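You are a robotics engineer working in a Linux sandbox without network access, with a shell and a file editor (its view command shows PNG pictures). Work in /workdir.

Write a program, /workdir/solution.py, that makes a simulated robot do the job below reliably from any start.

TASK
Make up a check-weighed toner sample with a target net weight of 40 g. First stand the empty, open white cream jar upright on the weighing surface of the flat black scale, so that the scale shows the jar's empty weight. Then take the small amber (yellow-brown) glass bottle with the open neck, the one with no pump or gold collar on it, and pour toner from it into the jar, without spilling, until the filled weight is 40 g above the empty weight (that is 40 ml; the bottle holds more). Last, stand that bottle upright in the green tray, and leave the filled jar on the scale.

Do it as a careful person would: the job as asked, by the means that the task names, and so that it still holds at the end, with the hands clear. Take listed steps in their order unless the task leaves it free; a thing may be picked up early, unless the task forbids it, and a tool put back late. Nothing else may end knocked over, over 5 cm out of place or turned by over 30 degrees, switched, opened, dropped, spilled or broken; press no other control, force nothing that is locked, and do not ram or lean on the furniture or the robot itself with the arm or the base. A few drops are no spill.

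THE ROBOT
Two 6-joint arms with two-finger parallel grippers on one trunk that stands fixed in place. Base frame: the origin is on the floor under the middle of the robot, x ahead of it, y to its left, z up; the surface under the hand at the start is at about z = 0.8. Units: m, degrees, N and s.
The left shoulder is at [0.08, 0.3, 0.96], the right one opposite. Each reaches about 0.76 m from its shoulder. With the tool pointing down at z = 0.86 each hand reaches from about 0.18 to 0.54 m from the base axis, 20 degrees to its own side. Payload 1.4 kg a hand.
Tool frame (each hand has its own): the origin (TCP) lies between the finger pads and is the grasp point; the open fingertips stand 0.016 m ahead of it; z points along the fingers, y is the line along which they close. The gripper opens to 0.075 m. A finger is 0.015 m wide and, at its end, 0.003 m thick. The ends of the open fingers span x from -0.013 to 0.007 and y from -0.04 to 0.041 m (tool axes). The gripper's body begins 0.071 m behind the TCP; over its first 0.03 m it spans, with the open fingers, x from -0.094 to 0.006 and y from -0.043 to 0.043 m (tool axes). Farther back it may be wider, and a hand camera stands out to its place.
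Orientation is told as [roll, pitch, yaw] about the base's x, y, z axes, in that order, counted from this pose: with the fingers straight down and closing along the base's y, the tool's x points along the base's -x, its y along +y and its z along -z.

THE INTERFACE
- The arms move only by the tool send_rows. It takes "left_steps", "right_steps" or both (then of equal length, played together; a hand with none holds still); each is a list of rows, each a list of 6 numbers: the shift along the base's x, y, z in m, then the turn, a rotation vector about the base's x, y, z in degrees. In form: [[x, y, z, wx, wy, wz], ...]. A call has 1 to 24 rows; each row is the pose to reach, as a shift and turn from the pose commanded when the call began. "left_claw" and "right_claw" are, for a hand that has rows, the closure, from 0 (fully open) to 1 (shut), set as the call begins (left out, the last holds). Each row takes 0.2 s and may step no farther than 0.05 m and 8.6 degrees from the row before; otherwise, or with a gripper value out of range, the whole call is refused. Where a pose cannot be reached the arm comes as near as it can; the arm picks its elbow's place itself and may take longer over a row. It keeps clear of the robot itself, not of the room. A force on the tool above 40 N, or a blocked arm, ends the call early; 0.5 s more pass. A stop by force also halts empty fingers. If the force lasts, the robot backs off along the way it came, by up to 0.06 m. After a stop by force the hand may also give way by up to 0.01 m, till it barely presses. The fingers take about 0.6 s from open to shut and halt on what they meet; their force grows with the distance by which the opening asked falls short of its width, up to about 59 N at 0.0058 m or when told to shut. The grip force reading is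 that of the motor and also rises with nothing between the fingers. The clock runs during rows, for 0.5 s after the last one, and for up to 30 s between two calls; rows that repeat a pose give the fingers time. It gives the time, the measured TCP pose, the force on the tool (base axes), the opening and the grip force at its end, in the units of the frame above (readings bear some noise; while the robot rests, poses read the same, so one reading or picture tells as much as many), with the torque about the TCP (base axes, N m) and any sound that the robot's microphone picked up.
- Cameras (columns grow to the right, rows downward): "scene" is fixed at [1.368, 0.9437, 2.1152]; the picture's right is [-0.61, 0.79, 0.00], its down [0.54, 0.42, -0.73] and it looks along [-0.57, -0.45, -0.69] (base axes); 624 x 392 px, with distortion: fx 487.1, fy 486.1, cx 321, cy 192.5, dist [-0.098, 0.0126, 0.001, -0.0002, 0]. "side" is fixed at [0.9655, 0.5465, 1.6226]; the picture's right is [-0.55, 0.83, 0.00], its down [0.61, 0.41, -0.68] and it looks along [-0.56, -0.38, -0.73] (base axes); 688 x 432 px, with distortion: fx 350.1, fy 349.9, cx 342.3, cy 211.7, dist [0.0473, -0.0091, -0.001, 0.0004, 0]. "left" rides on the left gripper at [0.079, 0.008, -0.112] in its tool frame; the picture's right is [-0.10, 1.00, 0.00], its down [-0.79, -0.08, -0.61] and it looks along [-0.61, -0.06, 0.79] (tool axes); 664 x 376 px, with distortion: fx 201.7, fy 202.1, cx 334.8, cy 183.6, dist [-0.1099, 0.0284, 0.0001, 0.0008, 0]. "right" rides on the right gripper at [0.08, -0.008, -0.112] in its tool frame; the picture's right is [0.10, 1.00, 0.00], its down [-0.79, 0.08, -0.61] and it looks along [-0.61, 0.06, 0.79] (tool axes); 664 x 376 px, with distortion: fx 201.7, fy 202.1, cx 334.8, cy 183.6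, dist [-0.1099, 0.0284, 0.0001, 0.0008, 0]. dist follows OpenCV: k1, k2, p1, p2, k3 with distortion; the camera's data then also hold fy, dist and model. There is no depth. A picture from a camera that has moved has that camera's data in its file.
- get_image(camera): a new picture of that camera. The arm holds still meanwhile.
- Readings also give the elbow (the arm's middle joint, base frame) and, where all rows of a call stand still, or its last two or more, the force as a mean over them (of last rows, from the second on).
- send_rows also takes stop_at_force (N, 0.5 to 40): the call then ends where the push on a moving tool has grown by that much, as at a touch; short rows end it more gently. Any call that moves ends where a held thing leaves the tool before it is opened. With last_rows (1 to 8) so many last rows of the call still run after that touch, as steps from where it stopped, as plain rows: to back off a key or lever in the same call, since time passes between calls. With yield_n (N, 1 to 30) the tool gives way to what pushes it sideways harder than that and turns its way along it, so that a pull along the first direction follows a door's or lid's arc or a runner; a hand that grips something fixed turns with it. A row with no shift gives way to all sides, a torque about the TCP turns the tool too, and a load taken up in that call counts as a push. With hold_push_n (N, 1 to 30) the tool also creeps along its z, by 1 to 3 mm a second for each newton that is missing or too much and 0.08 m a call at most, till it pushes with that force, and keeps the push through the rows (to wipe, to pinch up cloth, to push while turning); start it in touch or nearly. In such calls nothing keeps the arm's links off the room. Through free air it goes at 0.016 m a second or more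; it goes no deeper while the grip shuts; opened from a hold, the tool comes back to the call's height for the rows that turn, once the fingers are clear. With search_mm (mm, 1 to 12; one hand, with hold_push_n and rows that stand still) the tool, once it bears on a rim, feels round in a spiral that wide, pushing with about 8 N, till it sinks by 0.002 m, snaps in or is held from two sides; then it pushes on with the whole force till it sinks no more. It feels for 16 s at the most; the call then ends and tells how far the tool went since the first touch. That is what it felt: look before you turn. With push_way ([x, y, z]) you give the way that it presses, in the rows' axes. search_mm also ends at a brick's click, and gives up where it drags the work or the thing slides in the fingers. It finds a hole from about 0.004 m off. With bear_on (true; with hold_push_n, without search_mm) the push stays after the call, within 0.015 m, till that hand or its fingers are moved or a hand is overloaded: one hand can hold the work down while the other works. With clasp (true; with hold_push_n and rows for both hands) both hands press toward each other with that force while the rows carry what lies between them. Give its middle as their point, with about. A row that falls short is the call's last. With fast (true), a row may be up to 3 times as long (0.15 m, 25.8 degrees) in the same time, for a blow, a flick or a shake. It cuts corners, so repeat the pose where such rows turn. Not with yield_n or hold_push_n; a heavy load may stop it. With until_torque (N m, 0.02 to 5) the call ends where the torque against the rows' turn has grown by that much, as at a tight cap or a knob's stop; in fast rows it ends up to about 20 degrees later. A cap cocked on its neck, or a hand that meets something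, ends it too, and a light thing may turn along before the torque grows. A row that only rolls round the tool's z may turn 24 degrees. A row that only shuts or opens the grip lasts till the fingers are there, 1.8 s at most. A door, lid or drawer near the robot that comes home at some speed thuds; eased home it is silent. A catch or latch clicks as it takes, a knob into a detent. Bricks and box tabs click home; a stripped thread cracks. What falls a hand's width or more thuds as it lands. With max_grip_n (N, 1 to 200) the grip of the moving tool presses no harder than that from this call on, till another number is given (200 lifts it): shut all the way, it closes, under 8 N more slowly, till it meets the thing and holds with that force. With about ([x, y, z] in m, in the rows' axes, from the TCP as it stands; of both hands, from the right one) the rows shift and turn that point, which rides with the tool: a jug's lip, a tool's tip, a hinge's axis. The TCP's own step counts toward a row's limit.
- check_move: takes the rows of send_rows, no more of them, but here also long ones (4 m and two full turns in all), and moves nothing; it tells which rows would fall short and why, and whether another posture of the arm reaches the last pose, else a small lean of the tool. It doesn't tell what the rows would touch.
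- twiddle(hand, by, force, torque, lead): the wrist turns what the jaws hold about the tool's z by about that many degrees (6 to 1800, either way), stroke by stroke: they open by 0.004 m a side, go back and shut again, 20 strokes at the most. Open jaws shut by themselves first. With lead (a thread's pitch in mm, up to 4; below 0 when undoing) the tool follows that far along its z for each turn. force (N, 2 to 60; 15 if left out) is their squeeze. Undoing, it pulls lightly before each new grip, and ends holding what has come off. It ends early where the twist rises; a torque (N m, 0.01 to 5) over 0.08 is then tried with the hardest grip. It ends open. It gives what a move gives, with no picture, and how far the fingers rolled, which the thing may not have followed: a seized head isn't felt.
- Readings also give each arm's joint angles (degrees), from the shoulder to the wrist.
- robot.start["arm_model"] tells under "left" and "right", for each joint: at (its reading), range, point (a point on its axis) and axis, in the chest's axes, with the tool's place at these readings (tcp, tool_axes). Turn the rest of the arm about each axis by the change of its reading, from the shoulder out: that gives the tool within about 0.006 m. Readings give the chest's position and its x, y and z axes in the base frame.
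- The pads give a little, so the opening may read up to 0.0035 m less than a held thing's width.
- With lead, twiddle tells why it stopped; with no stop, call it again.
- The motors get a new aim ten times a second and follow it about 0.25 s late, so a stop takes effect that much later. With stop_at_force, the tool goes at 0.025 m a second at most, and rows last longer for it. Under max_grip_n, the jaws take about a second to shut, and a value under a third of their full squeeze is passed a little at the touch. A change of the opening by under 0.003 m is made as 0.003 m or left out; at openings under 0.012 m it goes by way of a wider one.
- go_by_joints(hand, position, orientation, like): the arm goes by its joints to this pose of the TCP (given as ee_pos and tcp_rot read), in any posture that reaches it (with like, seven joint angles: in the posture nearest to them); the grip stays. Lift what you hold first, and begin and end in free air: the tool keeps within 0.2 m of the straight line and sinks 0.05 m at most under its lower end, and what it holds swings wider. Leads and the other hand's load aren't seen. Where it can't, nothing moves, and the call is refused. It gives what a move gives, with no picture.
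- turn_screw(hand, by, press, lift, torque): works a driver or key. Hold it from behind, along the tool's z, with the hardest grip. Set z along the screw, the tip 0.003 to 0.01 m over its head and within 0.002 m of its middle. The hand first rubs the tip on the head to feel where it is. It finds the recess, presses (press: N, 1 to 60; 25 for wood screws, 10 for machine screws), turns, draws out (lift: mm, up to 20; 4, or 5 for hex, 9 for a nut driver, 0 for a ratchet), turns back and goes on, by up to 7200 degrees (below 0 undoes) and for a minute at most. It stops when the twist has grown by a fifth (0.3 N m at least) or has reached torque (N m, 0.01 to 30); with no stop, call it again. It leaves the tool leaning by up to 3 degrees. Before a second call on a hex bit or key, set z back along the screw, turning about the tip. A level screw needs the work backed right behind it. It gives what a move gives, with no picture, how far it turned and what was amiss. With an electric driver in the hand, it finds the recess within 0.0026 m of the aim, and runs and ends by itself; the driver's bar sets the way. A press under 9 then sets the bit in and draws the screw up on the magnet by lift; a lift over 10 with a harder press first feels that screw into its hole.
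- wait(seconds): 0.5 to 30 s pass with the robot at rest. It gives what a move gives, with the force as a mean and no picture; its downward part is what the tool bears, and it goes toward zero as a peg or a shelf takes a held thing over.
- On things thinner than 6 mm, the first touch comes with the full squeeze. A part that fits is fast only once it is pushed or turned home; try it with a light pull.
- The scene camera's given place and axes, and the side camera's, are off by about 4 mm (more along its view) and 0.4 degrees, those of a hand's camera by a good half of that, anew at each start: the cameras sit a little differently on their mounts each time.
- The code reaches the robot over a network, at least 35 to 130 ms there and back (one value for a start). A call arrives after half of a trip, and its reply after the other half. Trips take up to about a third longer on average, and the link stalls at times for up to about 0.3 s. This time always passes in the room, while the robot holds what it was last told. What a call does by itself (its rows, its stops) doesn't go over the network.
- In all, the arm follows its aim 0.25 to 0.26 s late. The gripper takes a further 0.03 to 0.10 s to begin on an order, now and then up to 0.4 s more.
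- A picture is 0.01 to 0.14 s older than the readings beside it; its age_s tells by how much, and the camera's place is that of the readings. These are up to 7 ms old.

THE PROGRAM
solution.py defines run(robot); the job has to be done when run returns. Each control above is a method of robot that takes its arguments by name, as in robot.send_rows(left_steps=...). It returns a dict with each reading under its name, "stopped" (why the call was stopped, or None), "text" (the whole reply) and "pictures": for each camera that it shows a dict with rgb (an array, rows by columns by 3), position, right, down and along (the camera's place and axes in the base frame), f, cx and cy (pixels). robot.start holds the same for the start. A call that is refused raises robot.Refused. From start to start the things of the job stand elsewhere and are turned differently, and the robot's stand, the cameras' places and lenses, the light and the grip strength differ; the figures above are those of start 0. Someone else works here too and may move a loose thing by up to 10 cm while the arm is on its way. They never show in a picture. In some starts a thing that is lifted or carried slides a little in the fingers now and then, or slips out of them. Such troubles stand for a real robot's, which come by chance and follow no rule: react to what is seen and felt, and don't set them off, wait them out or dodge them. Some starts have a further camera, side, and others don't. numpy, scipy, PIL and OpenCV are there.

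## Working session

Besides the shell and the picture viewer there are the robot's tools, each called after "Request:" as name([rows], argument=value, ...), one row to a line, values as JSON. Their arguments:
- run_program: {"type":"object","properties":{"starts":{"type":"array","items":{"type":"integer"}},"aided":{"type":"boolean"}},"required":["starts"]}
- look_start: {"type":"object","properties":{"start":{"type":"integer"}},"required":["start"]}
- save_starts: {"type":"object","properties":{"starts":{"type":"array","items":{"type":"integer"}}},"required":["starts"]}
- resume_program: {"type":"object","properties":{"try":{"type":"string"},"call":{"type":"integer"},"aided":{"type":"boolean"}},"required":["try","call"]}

Start 0 reads:
t: 0.0
left_ee_pos: [0.3961, 0.3, 0.8856]
left_tcp_rot: [0.5, 0.0, -0.6]
left_force: [-0.1, -0.7, -0.3]
left_moment: [0.02, 0.01, -0.03]
left_finger_gap: 0.075
left_gripper_force: 0.1
left_joint angles: [0.3, 26.6, 0.0, 93.4, 60.1, 90.5, -0.3]
left_elbow: [0.1982, 0.2989, 1.1961]
right_ee_pos: [0.3929, -0.3031, 0.884]
right_tcp_rot: [-0.4, 1.0, -0.1]
right_force: [-0.4, 0.1, -0.7]
right_moment: [0.02, 0.04, -0.02]
right_finger_gap: 0.075
right_gripper_force: 0.0
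right_joint angles: [-0.3, 26.8, 0.0, 93.5, 60.6, 90.4, -0.2]
right_elbow: [0.1991, -0.301, 1.196]
chest position: [0.0, -0.0001, 0.96]
chest axes: [[1.0, 0.0, 0.0], [0.0, 1.0, 0.0], [0.0, 0.0, 1.0]]
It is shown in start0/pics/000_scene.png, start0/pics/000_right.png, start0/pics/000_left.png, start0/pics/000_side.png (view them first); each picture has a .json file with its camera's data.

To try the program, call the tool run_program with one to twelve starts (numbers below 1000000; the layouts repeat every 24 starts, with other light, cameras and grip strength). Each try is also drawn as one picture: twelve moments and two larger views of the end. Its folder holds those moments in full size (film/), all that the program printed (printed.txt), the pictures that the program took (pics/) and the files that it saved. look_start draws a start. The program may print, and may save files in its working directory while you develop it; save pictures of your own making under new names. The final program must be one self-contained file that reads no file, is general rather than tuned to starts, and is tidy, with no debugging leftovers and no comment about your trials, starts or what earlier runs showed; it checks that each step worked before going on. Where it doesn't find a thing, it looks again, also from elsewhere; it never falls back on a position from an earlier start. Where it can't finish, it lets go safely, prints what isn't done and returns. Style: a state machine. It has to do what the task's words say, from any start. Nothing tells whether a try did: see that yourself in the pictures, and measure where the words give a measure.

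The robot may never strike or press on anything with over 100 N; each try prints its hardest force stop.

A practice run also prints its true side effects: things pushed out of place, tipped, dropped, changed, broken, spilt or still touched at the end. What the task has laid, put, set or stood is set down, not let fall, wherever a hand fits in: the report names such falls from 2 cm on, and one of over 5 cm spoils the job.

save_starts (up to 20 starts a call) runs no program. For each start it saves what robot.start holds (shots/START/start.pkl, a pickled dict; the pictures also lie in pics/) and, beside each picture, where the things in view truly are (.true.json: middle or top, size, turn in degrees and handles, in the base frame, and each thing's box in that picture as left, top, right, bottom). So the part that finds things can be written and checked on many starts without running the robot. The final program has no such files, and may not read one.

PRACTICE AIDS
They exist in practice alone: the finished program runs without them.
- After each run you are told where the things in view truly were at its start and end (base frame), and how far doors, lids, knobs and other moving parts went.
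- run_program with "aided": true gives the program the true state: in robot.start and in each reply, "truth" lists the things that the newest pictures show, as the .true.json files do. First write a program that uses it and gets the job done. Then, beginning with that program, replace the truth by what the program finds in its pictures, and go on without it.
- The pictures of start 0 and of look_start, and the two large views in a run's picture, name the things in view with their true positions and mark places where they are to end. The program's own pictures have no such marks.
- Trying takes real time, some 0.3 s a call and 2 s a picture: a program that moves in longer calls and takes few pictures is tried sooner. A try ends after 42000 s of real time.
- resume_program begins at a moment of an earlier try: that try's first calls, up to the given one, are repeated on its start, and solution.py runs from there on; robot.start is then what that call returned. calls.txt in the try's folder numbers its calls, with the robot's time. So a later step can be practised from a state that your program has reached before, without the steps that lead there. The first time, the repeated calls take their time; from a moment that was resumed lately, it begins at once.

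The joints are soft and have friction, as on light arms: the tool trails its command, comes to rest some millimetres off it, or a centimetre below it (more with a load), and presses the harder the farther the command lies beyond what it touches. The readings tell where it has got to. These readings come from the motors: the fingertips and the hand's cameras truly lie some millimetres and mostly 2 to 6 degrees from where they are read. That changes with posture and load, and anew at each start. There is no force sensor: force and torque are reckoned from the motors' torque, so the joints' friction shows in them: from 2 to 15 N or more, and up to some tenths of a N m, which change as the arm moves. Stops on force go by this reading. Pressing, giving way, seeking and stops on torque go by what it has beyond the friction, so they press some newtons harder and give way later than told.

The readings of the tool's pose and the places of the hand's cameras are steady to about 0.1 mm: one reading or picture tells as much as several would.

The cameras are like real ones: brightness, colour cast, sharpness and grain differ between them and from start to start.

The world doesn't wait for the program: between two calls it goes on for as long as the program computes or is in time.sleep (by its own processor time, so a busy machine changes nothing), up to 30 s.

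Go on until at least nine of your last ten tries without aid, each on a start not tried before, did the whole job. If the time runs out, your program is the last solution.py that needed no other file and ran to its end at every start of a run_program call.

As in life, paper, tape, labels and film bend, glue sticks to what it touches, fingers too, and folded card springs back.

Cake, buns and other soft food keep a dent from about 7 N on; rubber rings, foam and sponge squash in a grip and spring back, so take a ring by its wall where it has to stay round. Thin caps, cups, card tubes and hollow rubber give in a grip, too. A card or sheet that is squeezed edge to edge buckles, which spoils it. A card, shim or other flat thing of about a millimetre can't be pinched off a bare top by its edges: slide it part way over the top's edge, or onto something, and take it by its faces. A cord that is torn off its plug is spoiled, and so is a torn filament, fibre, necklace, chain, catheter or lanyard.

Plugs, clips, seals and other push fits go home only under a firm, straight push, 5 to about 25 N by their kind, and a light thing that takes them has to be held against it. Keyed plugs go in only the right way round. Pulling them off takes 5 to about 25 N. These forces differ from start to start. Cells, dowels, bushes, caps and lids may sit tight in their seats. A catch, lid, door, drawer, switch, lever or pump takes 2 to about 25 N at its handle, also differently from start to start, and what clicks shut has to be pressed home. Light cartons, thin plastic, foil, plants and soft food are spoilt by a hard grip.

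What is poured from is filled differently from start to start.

```bash
cd /workdir; ls -laR . | head -50; cat start0/pics/*.json; nproc; free -g; python3 -c "import cv2, scipy, numpy; print(cv2.__version__, scipy.__version__, numpy.__version__)"; pip list 2>/dev/null
```

```text
.:
total 16
drwxr-xr-x  4 agent agent 4096 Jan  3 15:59 .
drwxr-xr-x 22 root  root  4096 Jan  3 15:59 ..
drwxr-xr-x  2 agent agent 4096 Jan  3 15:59 pics
drwxr-xr-x  3 agent agent 4096 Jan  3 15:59 start0

./pics:
total 8
drwxr-xr-x 2 agent agent 4096 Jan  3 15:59 .
drwxr-xr-x 4 agent agent 4096 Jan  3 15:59 ..

./start0:
total 12
drwxr-xr-x 3 agent agent 4096 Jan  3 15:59 .
drwxr-xr-x 4 agent agent 4096 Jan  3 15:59 ..
drwxr-xr-x 2 agent agent 4096 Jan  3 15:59 pics

./start0/pics:
total 1552
drwxr-xr-x 2 agent agent   4096 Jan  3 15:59 .
drwxr-xr-x 3 agent agent   4096 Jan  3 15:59 ..
-rw-r--r-- 1 agent agent    276 Jan  1  1970 000_left.json
-rw-r--r-- 1 agent agent 341691 Jan  1  1970 000_left.png
-rw-r--r-- 1 agent agent    277 Jan  1  1970 000_right.json
-rw-r--r-- 1 agent agent 319586 Jan  1  1970 000_right.png
-rw-r--r-- 1 agent agent    273 Jan  1  1970 000_scene.json
-rw-r--r-- 1 agent agent 425672 Jan  1  1970 000_scene.png
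-rw-r--r-- 1 agent agent    274 Jan  1  1970 000_side.json
-rw-r--r-- 1 agent agent 470997 Jan  1  1970 000_side.png
{"position": [0.3163, 0.3074, 0.9979], "right": [0.1068, 0.9943, 0.0076], "down": [0.7867, -0.0892, 0.6108], "along": [0.608, -0.0592, -0.7918], "f": 201.7, "cx": 334.8, "cy": 183.6, "fy": 202.1, "dist": [-0.1099, 0.0284, 0.0001, 0.0008, 0], "model": "radial", "age_s": 0.033}{"position": [0.3151, -0.3106, 0.9972], "right": [-0.096, 0.9954, -0.0066], "down": [0.7975, 0.0809, 0.5978], "along": [0.5956, 0.0522, -0.8016], "f": 201.7, "cx": 334.8, "cy": 183.6, "fy": 202.1, "dist": [-0.1099, 0.0284, 0.0001, 0.0008, 0], "model": "radial", "age_s": 0.028}{"position": [1.368, 0.9437, 2.1152], "right": [-0.6134, 0.7898, 0.0], "down": [0.5427, 0.4215, -0.7265], "along": [-0.5737, -0.4456, -0.6872], "f": 487.1, "cx": 321.0, "cy": 192.5, "fy": 486.1, "dist": [-0.098, 0.0126, 0.001, -0.0002, 0], "model": "radial", "age_s": 0.04}{"position": [0.9655, 0.5465, 1.6226], "right": [-0.5534, 0.8329, 0.0], "down": [0.612, 0.4066, -0.6783], "along": [-0.565, -0.3754, -0.7348], "f": 350.1, "cx": 342.3, "cy": 211.7, "fy": 349.9, "dist": [0.0473, -0.0091, -0.001, 0.0004, 0], "model": "radial", "age_s": 0.014}2
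               total        used        free      shared  buff/cache   available
Mem:               3           0           3           0           0           3
Swap:              0           0           0
4.12.0 1.16.1 2.3.5
```

View /workdir/start0/pics/000_scene.png

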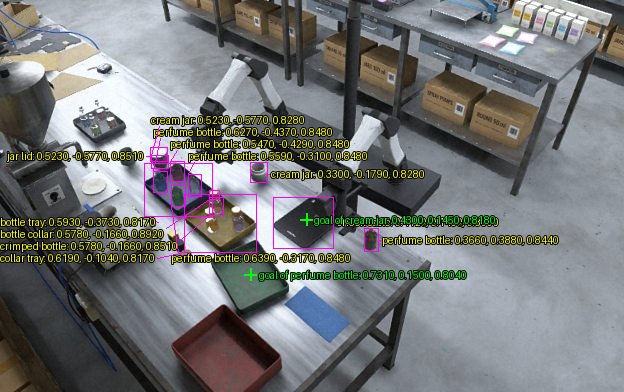

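View /workdir/start0/pics/000_side.png

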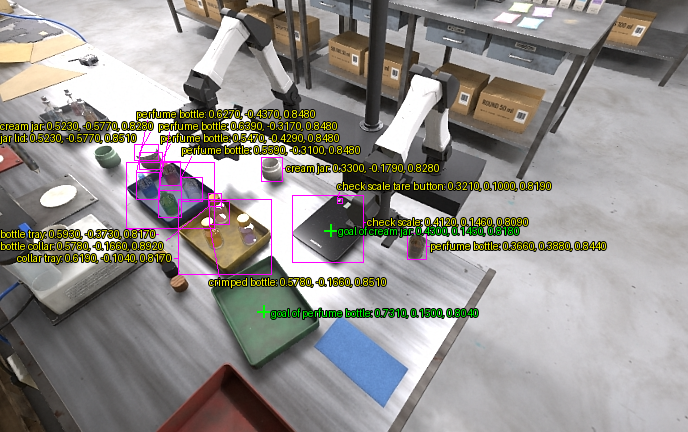

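View /workdir/start0/pics/000_left.png

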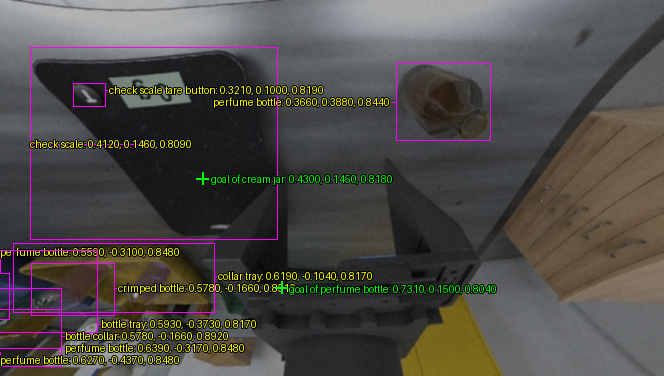

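View /workdir/start0/pics/000_right.png

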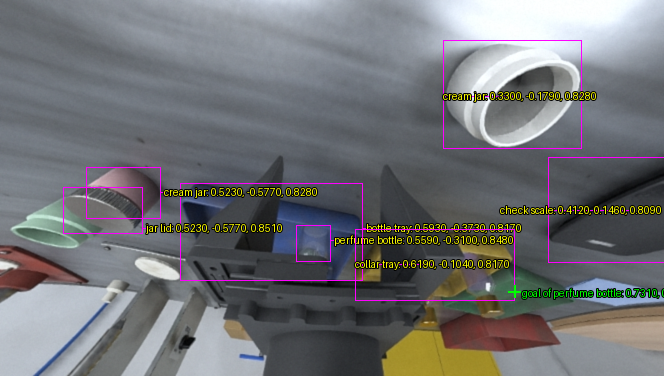

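Request:
save_starts(starts=[0,1,2,3,4,5,6,7,8,9,10,11,12,13,14,15,16,17,18,19])

```text
shots/0: start.pkl, pics/000_scene.true.json, pics/000_right.true.json, pics/000_left.true.json, pics/000_side.true.json
shots/1: start.pkl, pics/000_scene.true.json, pics/000_right.true.json, pics/000_left.true.json, pics/000_side.true.json
shots/2: start.pkl, pics/000_scene.true.json, pics/000_right.true.json, pics/000_left.true.json, pics/000_side.true.json
shots/3: start.pkl, pics/000_scene.true.json, pics/000_right.true.json, pics/000_left.true.json, pics/000_side.true.json
shots/4: start.pkl, pics/000_scene.true.json, pics/000_right.true.json, pics/000_left.true.json, pics/000_side.true.json
shots/5: start.pkl, pics/000_scene.true.json, pics/000_right.true.json, pics/000_left.true.json, pics/000_side.true.json
shots/6: start.pkl, pics/000_scene.true.json, pics/000_right.true.json, pics/000_left.true.json, pics/000_side.true.json
shots/7: start.pkl, pics/000_scene.true.json, pics/000_right.true.json, pics/000_left.true.json, pics/000_side.true.json
shots/8: start.pkl, pics/000_scene.true.json, pics/000_right.true.json, pics/000_left.true.json, pics/000_side.true.json
shots/9: start.pkl, pics/000_scene.true.json, pics/000_right.true.json, pics/000_left.true.json, pics/000_side.true.json
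shots/10: start.pkl, pics/000_scene.true.json, pics/000_right.true.json, pics/000_left.true.json, pics/000_side.true.json
shots/11: start.pkl, pics/000_scene.true.json, pics/000_right.true.json, pics/000_left.true.json, pics/000_side.true.json
shots/12: start.pkl, pics/000_scene.true.json, pics/000_right.true.json, pics/000_left.true.json, pics/000_side.true.json
shots/13: start.pkl, pics/000_scene.true.json, pics/000_right.true.json, pics/000_left.true.json, pics/000_side.true.json
shots/14: start.pkl, pics/000_scene.true.json, pics/000_right.true.json, pics/000_left.true.json, pics/000_side.true.json
shots/15: start.pkl, pics/000_scene.true.json, pics/000_right.true.json, pics/000_left.true.json, pics/000_side.true.json
shots/16: start.pkl, pics/000_scene.true.json, pics/000_right.true.json, pics/000_left.true.json, pics/000_side.true.json
shots/17: start.pkl, pics/000_scene.true.json, pics/000_right.true.json, pics/000_left.true.json, pics/000_side.true.json
shots/18: start.pkl, pics/000_scene.true.json, pics/000_right.true.json, pics/000_left.true.json, pics/000_side.true.json
shots/19: start.pkl, pics/000_scene.true.json, pics/000_right.true.json, pics/000_left.true.json, pics/000_side.true.json
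```

```bash
cd /workdir; ls shots/0 shots/0/pics shots/1/pics; python3 -c "
import pickle, json
s=pickle.load(open('shots/0/start.pkl','rb'))
for k,v in s.items():
    if k=='pictures':
        for c,p in v.items():
            print(c,{a:(b if a!='rgb' else b.shape) for a,b in p.items()})
    else: print(k,repr(v))
"; cat shots/0/pics/000_scene.true.json
```

```text
shots/0:
pics
start.pkl

shots/0/pics:
000_left.json
000_left.png
000_left.true.json
000_right.json
000_right.png
000_right.true.json
000_scene.json
000_scene.png
000_scene.true.json
000_side.json
000_side.png
000_side.true.json

shots/1/pics:
000_left.json
000_left.png
000_left.true.json
000_right.json
000_right.png
000_right.true.json
000_scene.json
000_scene.png
000_scene.true.json
000_side.json
000_side.png
000_side.true.json
stopped None
text 't: 0.0\nleft_ee_pos: [0.3961, 0.3, 0.8856]\nleft_tcp_rot: [0.5, 0.0, -0.6]\nleft_force: [-0.1, -0.7, -0.3]\nleft_moment: [0.02, 0.01, -0.03]\nleft_finger_gap: 0.075\nleft_gripper_force: 0.1\nleft_joint angles: [0.3, 26.6, 0.0, 93.4, 60.1, 90.5, -0.3]\nleft_elbow: [0.1982, 0.2989, 1.1961]\nright_ee_pos: [0.3929, -0.3031, 0.884]\nright_tcp_rot: [-0.4, 1.0, -0.1]\nright_force: [-0.4, 0.1, -0.7]\nright_moment: [0.02, 0.04, -0.02]\nright_finger_gap: 0.075\nright_gripper_force: 0.0\nright_joint angles: [-0.3, 26.8, 0.0, 93.5, 60.6, 90.4, -0.2]\nright_elbow: [0.1991, -0.301, 1.196]\nchest position: [0.0, -0.0001, 0.96]\nchest axes: [[1.0, 0.0, 0.0], [0.0, 1.0, 0.0], [0.0, 0.0, 1.0]]'
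t 0.0
left_ee_pos [0.3961, 0.3, 0.8856]
left_tcp_rot [0.5, 0.0, -0.6]
left_force [-0.1, -0.7, -0.3]
left_moment [0.02, 0.01, -0.03]
left_finger_gap 0.075
left_gripper_force 0.1
left_joint angles [0.3, 26.6, 0.0, 93.4, 60.1, 90.5, -0.3]
left_elbow [0.1982, 0.2989, 1.1961]
right_ee_pos [0.3929, -0.3031, 0.884]
right_tcp_rot [-0.4, 1.0, -0.1]
right_force [-0.4, 0.1, -0.7]
right_moment [0.02, 0.04, -0.02]
right_finger_gap 0.075
right_gripper_force 0.0
right_joint angles [-0.3, 26.8, 0.0, 93.5, 60.6, 90.4, -0.2]
right_elbow [0.1991, -0.301, 1.196]
chest position [0.0, -0.0001, 0.96]
chest axes [[1.0, 0.0, 0.0], [0.0, 1.0, 0.0], [0.0, 0.0, 1.0]]
scene {'position': array([1.368 , 0.9437, 2.1152]), 'right': array([-0.6134,  0.7898,  0.    ]), 'down': array([ 0.5427,  0.4215, -0.7265]), 'along': array([-0.5737, -0.4456, -0.6872]), 'f': 487.1, 'cx': 321.0, 'cy': 192.5, 'fy': 486.1, 'dist': array([-0.098 ,  0.0126,  0.001 , -0.0002,  0.    ]), 'model': 'radial', 'age_s': 0.04, 'rgb': (392, 624, 3)}
right {'position': array([ 0.3151, -0.3106,  0.9972]), 'right': array([-0.096 ,  0.9954, -0.0066]), 'down': array([0.7975, 0.0809, 0.5978]), 'along': array([ 0.5956,  0.0522, -0.8016]), 'f': 201.7, 'cx': 334.8, 'cy': 183.6, 'fy': 202.1, 'dist': array([-1.099e-01,  2.840e-02,  1.000e-04,  8.000e-04,  0.000e+00]), 'model': 'radial', 'age_s': 0.028, 'rgb': (376, 664, 3)}
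left {'position': array([0.3163, 0.3074, 0.9979]), 'right': array([0.1068, 0.9943, 0.0076]), 'down': array([ 0.7867, -0.0892,  0.6108]), 'along': array([ 0.608 , -0.0592, -0.7918]), 'f': 201.7, 'cx': 334.8, 'cy': 183.6, 'fy': 202.1, 'dist': array([-1.099e-01,  2.840e-02,  1.000e-04,  8.000e-04,  0.000e+00]), 'model': 'radial', 'age_s': 0.033, 'rgb': (376, 664, 3)}
side {'position': array([0.9655, 0.5465, 1.6226]), 'right': array([-0.5534,  0.8329,  0.    ]), 'down': array([ 0.612 ,  0.4066, -0.6783]), 'along': array([-0.565 , -0.3754, -0.7348]), 'f': 350.1, 'cx': 342.3, 'cy': 211.7, 'fy': 349.9, 'dist': array([ 0.0473, -0.0091, -0.001 ,  0.0004,  0.    ]), 'model': 'radial', 'age_s': 0.014, 'rgb': (432, 688, 3)}
arm_model {'left': {'at': [0.28, 26.58, 0.0, 93.4, 60.05, 90.53, -0.29], 'range': [[-148.0, 173.0], [-88.0, 118.0], [0.0, 0.0], [2.0, 175.0], [-88.0, 88.0], [2.0, 178.0], [-118.0, 118.0]], 'point': [[0.06, 0.3, -0.0409], [0.08, 0.2999, 0.0], [0.08, 0.2999, 0.0], [0.1981, 0.2993, 0.2361], [0.4403, 0.2981, 0.1656], [0.4798, 0.298, 0.0916], [0.4403, 0.2985, 0.0563]], 'axis': [[0.0, 0.0, -1.0], [0.0049, 1.0, 0.0], [0.0, 0.0, 0.0], [0.0049, 1.0, 0.0], [0.0049, 1.0, 0.0], [1.0, -0.0049, -0.0006], [0.0005, -0.0092, 1.0]], 'slides': [False, False, False, False, False, False, False], 'tcp': [0.3962, 0.3001, -0.0746], 'tool_axes': [[-1.0, 0.0099, 0.0006], [0.0099, 0.9999, 0.0092], [-0.0005, 0.0092, -1.0]]}, 'right': {'at': [-0.3, 26.85, 0.0, 93.5, 60.63, 90.38, -0.19], 'range': [[-148.0, 173.0], [-88.0, 118.0], [0.0, 0.0], [2.0, 175.0], [-88.0, 88.0], [2.0, 178.0], [-118.0, 118.0]], 'point': [[0.06, -0.3, -0.0409], [0.08, -0.3001, 0.0], [0.08, -0.3001, 0.0], [0.1992, -0.3007, 0.2355], [0.441, -0.302, 0.1636], [0.4792, -0.3022, 0.0889], [0.4391, -0.3022, 0.0543]], 'axis': [[0.0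, 0.0, 1.0], [0.0052, 1.0, 0.0], [0.0, 0.0, 0.0], [0.0052, 1.0, 0.0], [0.0052, 1.0, 0.0], [-0.9998, 0.0052, 0.017], [-0.017, -0.0066, -0.9998]], 'slides': [False, False, False, False, False, False, False], 'tcp': [0.3929, -0.303, -0.076], 'tool_axes': [[-0.9999, 0.0019, 0.017], [0.0018, 1.0, -0.0066], [-0.017, -0.0066, -0.9998]]}}
{"time_s": 0.0, "things": [{"name": "cream jar", "centre": [0.33, -0.179, 0.828], "size": [0.068, 0.068, 0.056], "yaw": -165.0, "tilt": 0, "foot_top_z": [0.8, 0.856], "box": [250, 162, 267, 182]}, {"name": "check scale pan", "top": [0.43, 0.145, 0.818], "size": [0.146, 0.14], "yaw": -95.0}, {"name": "perfume bottle", "centre": [0.366, 0.388, 0.844], "size": [0.044, 0.044, 0.088], "yaw": 100.0, "tilt": 0, "foot_top_z": [0.8, 0.888], "box": [364, 228, 378, 251]}, {"name": "green pass tray", "top": [0.731, 0.15, 0.804], "size": [0.224, 0.164], "yaw": 70.0}, {"name": "check scale", "centre": [0.412, 0.146, 0.809], "size": [0.17, 0.22, 0.018], "yaw": -95.0, "tilt": 0, "foot_top_z": [0.8, 0.818], "box": [273, 197, 333, 248]}, {"name": "perfume bottle", "centre": [0.559, -0.31, 0.848], "size": [0.044, 0.044, 0.088], "yaw": 67.0, "tilt": 0, "foot_top_z": [0.804, 0.892], "box": [188, 174, 201, 196]}, {"name": "perfume bottle", "centre": [0.547, -0.429, 0.848], "size": [0.044, 0.044, 0.088], "yaw": 47.0, "tilt": 0, "foot_top_z": [0.804, 0.892], "box": [170, 161, 184, 181]}, {"name": "check scale tare button", "centre": [0.321, 0.1, 0.819], "handles": [[0.321, 0.1, 0.821]], "moves": "slides", "axis": [0.0, 0.0, -1.0], "now": -0.0, "shut_open": [0.0, 0.002]}, {"name": "bottle tray", "centre": [0.593, -0.373, 0.817], "size": [0.24, 0.17, 0.035], "yaw": -95.0, "tilt": 0, "foot_top_z": [0.8, 0.835], "box": [144, 163, 212, 216]}, {"name": "bottle collar", "centre":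 [0.578, -0.166, 0.892], "size": [0.031, 0.031, 0.023], "yaw": -125.0, "tilt": 0, "foot_top_z": [0.881, 0.904], "box": [209, 190, 219, 199]}, {"name": "crimped bottle", "centre": [0.578, -0.166, 0.851], "size": [0.044, 0.044, 0.094], "yaw": -125.0, "tilt": 0, "foot_top_z": [0.804, 0.898], "box": [209, 197, 223, 215]}, {"name": "perfume bottle", "centre": [0.639, -0.317, 0.848], "size": [0.044, 0.044, 0.088], "yaw": 172.0, "tilt": 0, "foot_top_z": [0.804, 0.892], "box": [171, 185, 185, 206]}, {"name": "perfume bottle", "centre": [0.627, -0.437, 0.848], "size": [0.044, 0.044, 0.088], "yaw": 110.0, "tilt": 0, "foot_top_z": [0.804, 0.892], "box": [153, 171, 167, 192]}, {"name": "jar lid", "centre": [0.523, -0.577, 0.851], "size": [0.07, 0.07, 0.016], "yaw": 55.0, "tilt": 0, "foot_top_z": [0.843, 0.859], "box": [150, 147, 167, 161]}, {"name": "collar tray", "centre": [0.619, -0.104, 0.817], "size": [0.22, 0.17, 0.035], "yaw": -95.0, "tilt": 0, "foot_top_z": [0.8, 0.835], "box": [184, 194, 256, 252]}, {"name": "cream jar", "centre": [0.523, -0.577, 0.828], "size": [0.068, 0.068, 0.056], "yaw": 55.0, "tilt": 0, "foot_top_z": [0.8, 0.856], "box": [151, 155, 168, 168]}]}
```

Request:
save_starts(starts=[20,21,22,23,24,25,26,27,28,29,30,31,32,33,34,35,36,37,38,39])

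```text
shots/20: start.pkl, pics/000_scene.true.json, pics/000_right.true.json, pics/000_left.true.json, pics/000_side.true.json
shots/21: start.pkl, pics/000_scene.true.json, pics/000_right.true.json, pics/000_left.true.json, pics/000_side.true.json
shots/22: start.pkl, pics/000_scene.true.json, pics/000_right.true.json, pics/000_left.true.json, pics/000_side.true.json
shots/23: start.pkl, pics/000_scene.true.json, pics/000_right.true.json, pics/000_left.true.json, pics/000_side.true.json
shots/24: start.pkl, pics/000_scene.true.json, pics/000_right.true.json, pics/000_left.true.json, pics/000_side.true.json
shots/25: start.pkl, pics/000_scene.true.json, pics/000_right.true.json, pics/000_left.true.json, pics/000_side.true.json
shots/26: start.pkl, pics/000_scene.true.json, pics/000_right.true.json, pics/000_left.true.json, pics/000_side.true.json
shots/27: start.pkl, pics/000_scene.true.json, pics/000_right.true.json, pics/000_left.true.json, pics/000_side.true.json
shots/28: start.pkl, pics/000_scene.true.json, pics/000_right.true.json, pics/000_left.true.json, pics/000_side.true.json
shots/29: start.pkl, pics/000_scene.true.json, pics/000_right.true.json, pics/000_left.true.json, pics/000_side.true.json
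shots/30: start.pkl, pics/000_scene.true.json, pics/000_right.true.json, pics/000_left.true.json, pics/000_side.true.json
shots/31: start.pkl, pics/000_scene.true.json, pics/000_right.true.json, pics/000_left.true.json, pics/000_side.true.json
shots/32: start.pkl, pics/000_scene.true.json, pics/000_right.true.json, pics/000_left.true.json, pics/000_side.true.json
shots/33: start.pkl, pics/000_scene.true.json, pics/000_right.true.json, pics/000_left.true.json, pics/000_side.true.json
shots/34: start.pkl, pics/000_scene.true.json, pics/000_right.true.json, pics/000_left.true.json, pics/000_side.true.json
shots/35: start.pkl, pics/000_scene.true.json, pics/000_right.true.json, pics/000_left.true.json, pics/000_side.true.json
shots/36: start.pkl, pics/000_scene.true.json, pics/000_right.true.json, pics/000_left.true.json, pics/000_side.true.json
shots/37: start.pkl, pics/000_scene.true.json, pics/000_right.true.json, pics/000_left.true.json, pics/000_side.true.json
shots/38: start.pkl, pics/000_scene.true.json, pics/000_right.true.json, pics/000_left.true.json, pics/000_side.true.json
shots/39: start.pkl, pics/000_scene.true.json, pics/000_right.true.json, pics/000_left.true.json, pics/000_side.true.json
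```

```bash
cd /workdir; mkdir -p dev view; cat > dev/survey.py <<'E'
import pickle, json, glob, os, numpy as np
for s in range(40):
    st=pickle.load(open(f'shots/{s}/start.pkl','rb'))
    things={}
    L=[]
    for f in glob.glob(f'shots/{s}/pics/*.true.json'):
        for t in json.load(open(f))['things']:
            k=(t['name'],tuple(t.get('centre',t.get('top'))))
            things[k]=t
    print('==',s,list(st['pictures']),[p['rgb'].shape[:2] for p in st['pictures'].values()],st['left_ee_pos'],st['right_ee_pos'],st['chest position'], st['pictures']['scene']['position'])
    for k,t in sorted(things.items()):
        if t['name'] in('cream jar','check scale pan','green pass tray','check scale','collar tray','bottle tray') or (t['name']=='perfume bottle' and t['foot_top_z'][0]<things[[q for q in things if q[0]=='check scale'][0]]['foot_top_z'][0]+0.002):
            print('   ',t['name'],k[1],t.get('size'),t.get('yaw'))
E
python3 dev/survey.py
```

```text
== 0 ['scene', 'right', 'left', 'side'] [(392, 624), (376, 664), (376, 664), (432, 688)] [0.3961, 0.3, 0.8856] [0.3929, -0.3031, 0.884] [0.0, -0.0001, 0.96] [1.368  0.9437 2.1152]
    bottle tray (0.593, -0.373, 0.817) [0.24, 0.17, 0.035] -95.0
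    check scale (0.412, 0.146, 0.809) [0.17, 0.22, 0.018] -95.0
    check scale pan (0.43, 0.145, 0.818) [0.146, 0.14] -95.0
    collar tray (0.619, -0.104, 0.817) [0.22, 0.17, 0.035] -95.0
    cream jar (0.33, -0.179, 0.828) [0.068, 0.068, 0.056] -165.0
    cream jar (0.523, -0.577, 0.828) [0.068, 0.068, 0.056] 55.0
    green pass tray (0.731, 0.15, 0.804) [0.224, 0.164] 70.0
    perfume bottle (0.366, 0.388, 0.844) [0.044, 0.044, 0.088] 100.0
== 1 ['scene', 'right', 'left', 'side'] [(392, 624), (376, 664), (376, 664), (432, 688)] [0.3968, 0.3032, 0.8851] [0.3965, -0.2996, 0.8842] [0.0001, 0.0, 0.9599] [ 1.2411 -0.116   1.4298]
    check scale (0.447, -0.006, 0.809) [0.17, 0.22, 0.018] -93.0
    check scale pan (0.465, -0.007, 0.818) [0.146, 0.14] -93.0
    collar tray (0.665, -0.248, 0.817) [0.22, 0.17, 0.035] -93.0
    cream jar (0.393, -0.157, 0.828) [0.068, 0.068, 0.056] 100.0
    green pass tray (0.726, 0.013, 0.804) [0.224, 0.164] 76.0
    perfume bottle (0.546, 0.152, 0.844) [0.044, 0.044, 0.088] -18.0
== 2 ['scene', 'right', 'left', 'side'] [(392, 624), (376, 664), (376, 664), (432, 688)] [0.3975, 0.303, 0.8861] [0.3988, -0.3005, 0.8845] [-0.0001, 0.0, 0.96] [0.4595 0.604  1.6833]
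    bottle tray (0.685, -0.47, 0.817) [0.24, 0.17, 0.035] -91.0
    check scale (0.465, 0.035, 0.809) [0.17, 0.22, 0.018] -91.0
    check scale pan (0.483, 0.035, 0.818) [0.146, 0.14] -91.0
    collar tray (0.69, -0.2, 0.817) [0.22, 0.17, 0.035] -91.0
    cream jar (0.452, -0.266, 0.828) [0.068, 0.068, 0.056] -168.0
    green pass tray (0.75, 0.078, 0.804) [0.224, 0.164] 179.0
    perfume bottle (0.494, 0.3, 0.844) [0.044, 0.044, 0.088] -10.0
== 3 ['scene', 'right', 'left', 'side'] [(392, 624), (376, 664), (376, 664), (432, 688)] [0.3984, 0.2977, 0.8842] [0.3961, -0.3007, 0.8843] [-0.0, 0.0002, 0.9599] [0.9851 0.6313 2.0399]
    bottle tray (0.697, -0.412, 0.817) [0.24, 0.17, 0.035] -92.0
    check scale (0.483, 0.095, 0.809) [0.17, 0.22, 0.018] -92.0
    check scale pan (0.501, 0.095, 0.818) [0.146, 0.14] -92.0
    collar tray (0.706, -0.142, 0.817) [0.22, 0.17, 0.035] -92.0
    cream jar (0.373, -0.13, 0.828) [0.068, 0.068, 0.056] 21.0
    green pass tray (0.764, 0.112, 0.804) [0.224, 0.164] 6.0
    perfume bottle (0.424, 0.402, 0.844) [0.044, 0.044, 0.088] -110.0
== 4 ['scene', 'right', 'left', 'side'] [(392, 624), (376, 664), (376, 664), (432, 688)] [0.3978, 0.3005, 0.8944] [0.3954, -0.3028, 0.8842] [-0.0, 0.0001, 0.9599] [ 1.0696 -0.1448  1.6417]
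    bottle tray (0.597, -0.493, 0.817) [0.24, 0.17, 0.035] -96.0
    check scale (0.424, 0.029, 0.809) [0.17, 0.22, 0.018] -96.0
    check scale pan (0.442, 0.027, 0.818) [0.146, 0.14] -96.0
    collar tray (0.627, -0.225, 0.817) [0.22, 0.17, 0.035] -96.0
    cream jar (0.32, -0.169, 0.828) [0.068, 0.068, 0.056] 94.0
    green pass tray (0.705, 0.05, 0.804) [0.224, 0.164] 170.0
    perfume bottle (0.416, 0.18, 0.844) [0.044, 0.044, 0.088] -44.0
== 5 ['scene', 'right', 'left', 'side'] [(392, 624), (376, 664), (376, 664), (432, 688)] [0.3945, 0.2979, 0.887] [0.3935, -0.3027, 0.8844] [0.0001, 0.0001, 0.9601] [ 1.163  -0.409   1.6278]
    check scale (0.45, -0.1, 0.809) [0.17, 0.22, 0.018] -96.0
    check scale pan (0.468, -0.102, 0.818) [0.146, 0.14] -96.0
    collar tray (0.655, -0.352, 0.817) [0.22, 0.17, 0.035] -96.0
    cream jar (0.401, -0.446, 0.828) [0.068, 0.068, 0.056] -69.0
    green pass tray (0.75, -0.083, 0.804) [0.224, 0.164] -152.0
    perfume bottle (0.522, 0.146, 0.844) [0.044, 0.044, 0.088] 141.0
== 6 ['scene', 'right', 'left', 'side'] [(392, 624), (376, 664), (376, 664), (432, 688)] [0.3063, 0.2976, 0.8843] [0.3971, -0.2995, 0.8843] [0.0, -0.0001, 0.9602] [ 1.0884 -0.0341  1.6647]
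    check scale (0.599, -0.055, 0.809) [0.17, 0.22, 0.018] -51.0
    check scale pan (0.613, -0.043, 0.818) [0.146, 0.14] -51.0
    cream jar (0.651, -0.236, 0.828) [0.068, 0.068, 0.056] 9.0
    green pass tray (0.746, 0.163, 0.804) [0.224, 0.164] -135.0
    perfume bottle (0.43, 0.262, 0.844) [0.044, 0.044, 0.088] 20.0
== 7 ['scene', 'right', 'left', 'side'] [(392, 624), (376, 664), (376, 664), (432, 688)] [0.3967, 0.3013, 0.8851] [0.397, -0.3007, 0.8849] [0.0001, 0.0001, 0.96] [0.4108 0.5662 1.6527]
    check scale (0.395, -0.054, 0.809) [0.17, 0.22, 0.018] -95.0
    check scale pan (0.413, -0.055, 0.818) [0.146, 0.14] -95.0
    collar tray (0.605, -0.302, 0.817) [0.22, 0.17, 0.035] -95.0
    cream jar (0.322, -0.204, 0.828) [0.068, 0.068, 0.056] -7.0
    green pass tray (0.655, -0.04, 0.804) [0.224, 0.164] 92.0
    perfume bottle (0.514, 0.089, 0.844) [0.044, 0.044, 0.088] -149.0
== 8 ['scene', 'right', 'left', 'side'] [(392, 624), (376, 664), (376, 664), (432, 688)] [0.3968, 0.3007, 0.8855] [0.3977, -0.2994, 0.8842] [-0.0001, 0.0001, 0.9601] [ 0.9834 -0.3522  1.5954]
    check scale (0.375, -0.029, 0.809) [0.17, 0.22, 0.018] -93.0
    check scale pan (0.393, -0.03, 0.818) [0.146, 0.14] -93.0
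    collar tray (0.591, -0.272, 0.817) [0.22, 0.17, 0.035] -93.0
    cream jar (0.293, -0.174, 0.828) [0.068, 0.068, 0.056] -34.0
    green pass tray (0.655, 0.007, 0.804) [0.224, 0.164] -20.0
    perfume bottle (0.35, 0.255, 0.844) [0.044, 0.044, 0.088] 90.0
== 9 ['scene', 'right', 'left', 'side'] [(392, 624), (376, 664), (376, 664), (432, 688)] [0.3972, 0.3008, 0.8856] [0.3967, -0.3007, 0.8847] [-0.0001, -0.0, 0.9601] [0.6756 0.6112 1.6544]
    bottle tray (0.588, -0.482, 0.817) [0.24, 0.17, 0.035] -96.0
    check scale (0.407, 0.038, 0.809) [0.17, 0.22, 0.018] -96.0
    check scale pan (0.425, 0.036, 0.818) [0.146, 0.14] -96.0
    collar tray (0.614, -0.213, 0.817) [0.22, 0.17, 0.035] -96.0
    cream jar (0.304, -0.116, 0.828) [0.068, 0.068, 0.056] -54.0
    green pass tray (0.694, 0.045, 0.804) [0.224, 0.164] -105.0
    perfume bottle (0.39, 0.358, 0.844) [0.044, 0.044, 0.088] -148.0
== 10 ['scene', 'right', 'left', 'side'] [(392, 624), (376, 664), (376, 664), (432, 688)] [0.3972, 0.2994, 0.8857] [0.3983, -0.3005, 0.8848] [-0.0, -0.0, 0.96] [0.8022 0.4802 1.6534]
    check scale (0.377, -0.083, 0.809) [0.17, 0.22, 0.018] -90.0
    check scale pan (0.395, -0.083, 0.818) [0.146, 0.14] -90.0
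    collar tray (0.606, -0.314, 0.817) [0.22, 0.17, 0.035] -90.0
    cream jar (0.354, -0.274, 0.828) [0.068, 0.068, 0.056] 149.0
    green pass tray (0.686, -0.065, 0.804) [0.224, 0.164] 179.0
    perfume bottle (0.51, 0.161, 0.844) [0.044, 0.044, 0.088] 25.0
== 11 ['scene', 'right', 'left', 'side'] [(392, 624), (376, 664), (376, 664), (432, 688)] [0.3967, 0.3007, 0.885] [0.3974, -0.3034, 0.8841] [0.0002, 0.0002, 0.9599] [0.8791 0.6498 2.014 ]
    check scale (0.405, -0.017, 0.809) [0.17, 0.22, 0.018] -87.0
    check scale pan (0.423, -0.016, 0.818) [0.146, 0.14] -87.0
    collar tray (0.646, -0.236, 0.817) [0.22, 0.17, 0.035] -87.0
    cream jar (0.341, -0.276, 0.828) [0.068, 0.068, 0.056] 67.0
    green pass tray (0.701, -0.001, 0.804) [0.224, 0.164] -3.0
    perfume bottle (0.469, 0.303, 0.844) [0.044, 0.044, 0.088] 12.0
== 12 ['scene', 'right', 'left', 'side'] [(392, 624), (376, 664), (376, 664), (432, 688)] [0.3989, 0.2984, 0.8858] [0.2413, -0.6051, 0.8833] [-0.0002, -0.0001, 0.9599] [ 1.3414 -0.1962  1.5561]
    check scale (0.464, -0.135, 0.809) [0.17, 0.22, 0.018] -86.0
    check scale pan (0.482, -0.134, 0.818) [0.146, 0.14] -86.0
    cream jar (0.48, -0.455, 0.828) [0.068, 0.068, 0.056] 32.0
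    green pass tray (0.739, -0.073, 0.804) [0.224, 0.164] 95.0
    perfume bottle (0.382, 0.217, 0.844) [0.044, 0.044, 0.088] -27.0
== 13 ['scene', 'right', 'left', 'side'] [(392, 624), (376, 664), (376, 664), (432, 688)] [0.3939, 0.2986, 0.8911] [0.3981, -0.3001, 0.8847] [-0.0002, 0.0002, 0.96] [0.5405 0.6774 1.628 ]
    check scale (0.412, 0.033, 0.809) [0.17, 0.22, 0.018] -85.0
    check scale pan (0.43, 0.034, 0.818) [0.146, 0.14] -85.0
    collar tray (0.662, -0.175, 0.817) [0.22, 0.17, 0.035] -85.0
    cream jar (0.351, -0.227, 0.828) [0.068, 0.068, 0.056] 142.0
    green pass tray (0.696, 0.096, 0.804) [0.224, 0.164] 32.0
    perfume bottle (0.336, 0.263, 0.844) [0.044, 0.044, 0.088] -121.0
== 14 ['scene', 'right', 'left', 'side'] [(392, 624), (376, 664), (376, 664), (432, 688)] [0.3966, 0.3, 0.8846] [0.3967, -0.302, 0.8839] [0.0, -0.0001, 0.96] [0.2262 0.4349 1.7365]
    bottle tray (0.689, -0.436, 0.817) [0.24, 0.17, 0.035] -93.0
    check scale (0.488, 0.077, 0.809) [0.17, 0.22, 0.018] -93.0
    check scale pan (0.506, 0.076, 0.818) [0.146, 0.14] -93.0
    collar tray (0.704, -0.166, 0.817) [0.22, 0.17, 0.035] -93.0
    cream jar (0.481, -0.262, 0.828) [0.068, 0.068, 0.056] 162.0
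    green pass tray (0.725, 0.11, 0.804) [0.224, 0.164] 97.0
    perfume bottle (0.577, 0.315, 0.844) [0.044, 0.044, 0.088] 143.0
== 15 ['scene', 'right', 'left', 'side'] [(392, 624), (376, 664), (376, 664), (432, 688)] [0.3972, 0.2999, 0.8849] [0.3982, -0.3031, 0.8843] [-0.0001, 0.0001, 0.9599] [1.1339 0.2388 1.5124]
    bottle tray (0.706, -0.488, 0.817) [0.24, 0.17, 0.035] -88.0
    check scale (0.458, 0.003, 0.809) [0.17, 0.22, 0.018] -88.0
    check scale pan (0.476, 0.004, 0.818) [0.146, 0.14] -88.0
    collar tray (0.696, -0.218, 0.817) [0.22, 0.17, 0.035] -88.0
    cream jar (0.537, -0.191, 0.828) [0.068, 0.068, 0.056] 53.0
    green pass tray (0.717, 0.049, 0.804) [0.224, 0.164] 90.0
    perfume bottle (0.398, 0.185, 0.844) [0.044, 0.044, 0.088] -47.0
== 16 ['scene', 'right', 'left', 'side'] [(392, 624), (376, 664), (376, 664), (432, 688)] [0.3976, 0.3029, 0.8844] [0.3994, -0.3001, 0.8841] [0.0002, -0.0001, 0.9597] [ 0.8182 -0.8624  1.8136]
    check scale (0.586, 0.032, 0.809) [0.17, 0.22, 0.018] -51.0
    check scale pan (0.599, 0.043, 0.818) [0.146, 0.14] -51.0
    cream jar (0.73, -0.216, 0.828) [0.068, 0.068, 0.056] 35.0
    green pass tray (0.755, 0.273, 0.804) [0.224, 0.164] -136.0
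    perfume bottle (0.335, 0.255, 0.844) [0.044, 0.044, 0.088] -137.0
== 17 ['scene', 'right', 'left', 'side'] [(392, 624), (376, 664), (376, 664), (432, 688)] [0.3971, 0.3, 0.8849] [0.3949, -0.2995, 0.8842] [0.0001, 0.0001, 0.96] [ 0.7265 -0.4605  1.6765]
    bottle tray (0.581, -0.477, 0.817) [0.24, 0.17, 0.035] -90.0
    check scale pan (0.367, 0.022, 0.818) [0.146, 0.14] -90.0
    collar tray (0.58, -0.207, 0.817) [0.22, 0.17, 0.035] -90.0
    cream jar (0.301, -0.113, 0.828) [0.068, 0.068, 0.056] 91.0
    green pass tray (0.638, 0.045, 0.804) [0.224, 0.164] 96.0Traceback (most recent call last):
  File "/workdir/dev/survey.py", line 12, in <module>
    if t['name'] in('cream jar','check scale pan','green pass tray','check scale','collar tray','bottle tray') or (t['name']=='perfume bottle' and t['foot_top_z'][0]<things[[q for q in things if q[0]=='check scale'][0]]['foot_top_z'][0]+0.002):
                                                                                                                                                                             ~~~~~~~~~~~~~~~~~~~~~~~~~~~~~~~~~~~~~~~~~~^^^
IndexError: list index out of range
```

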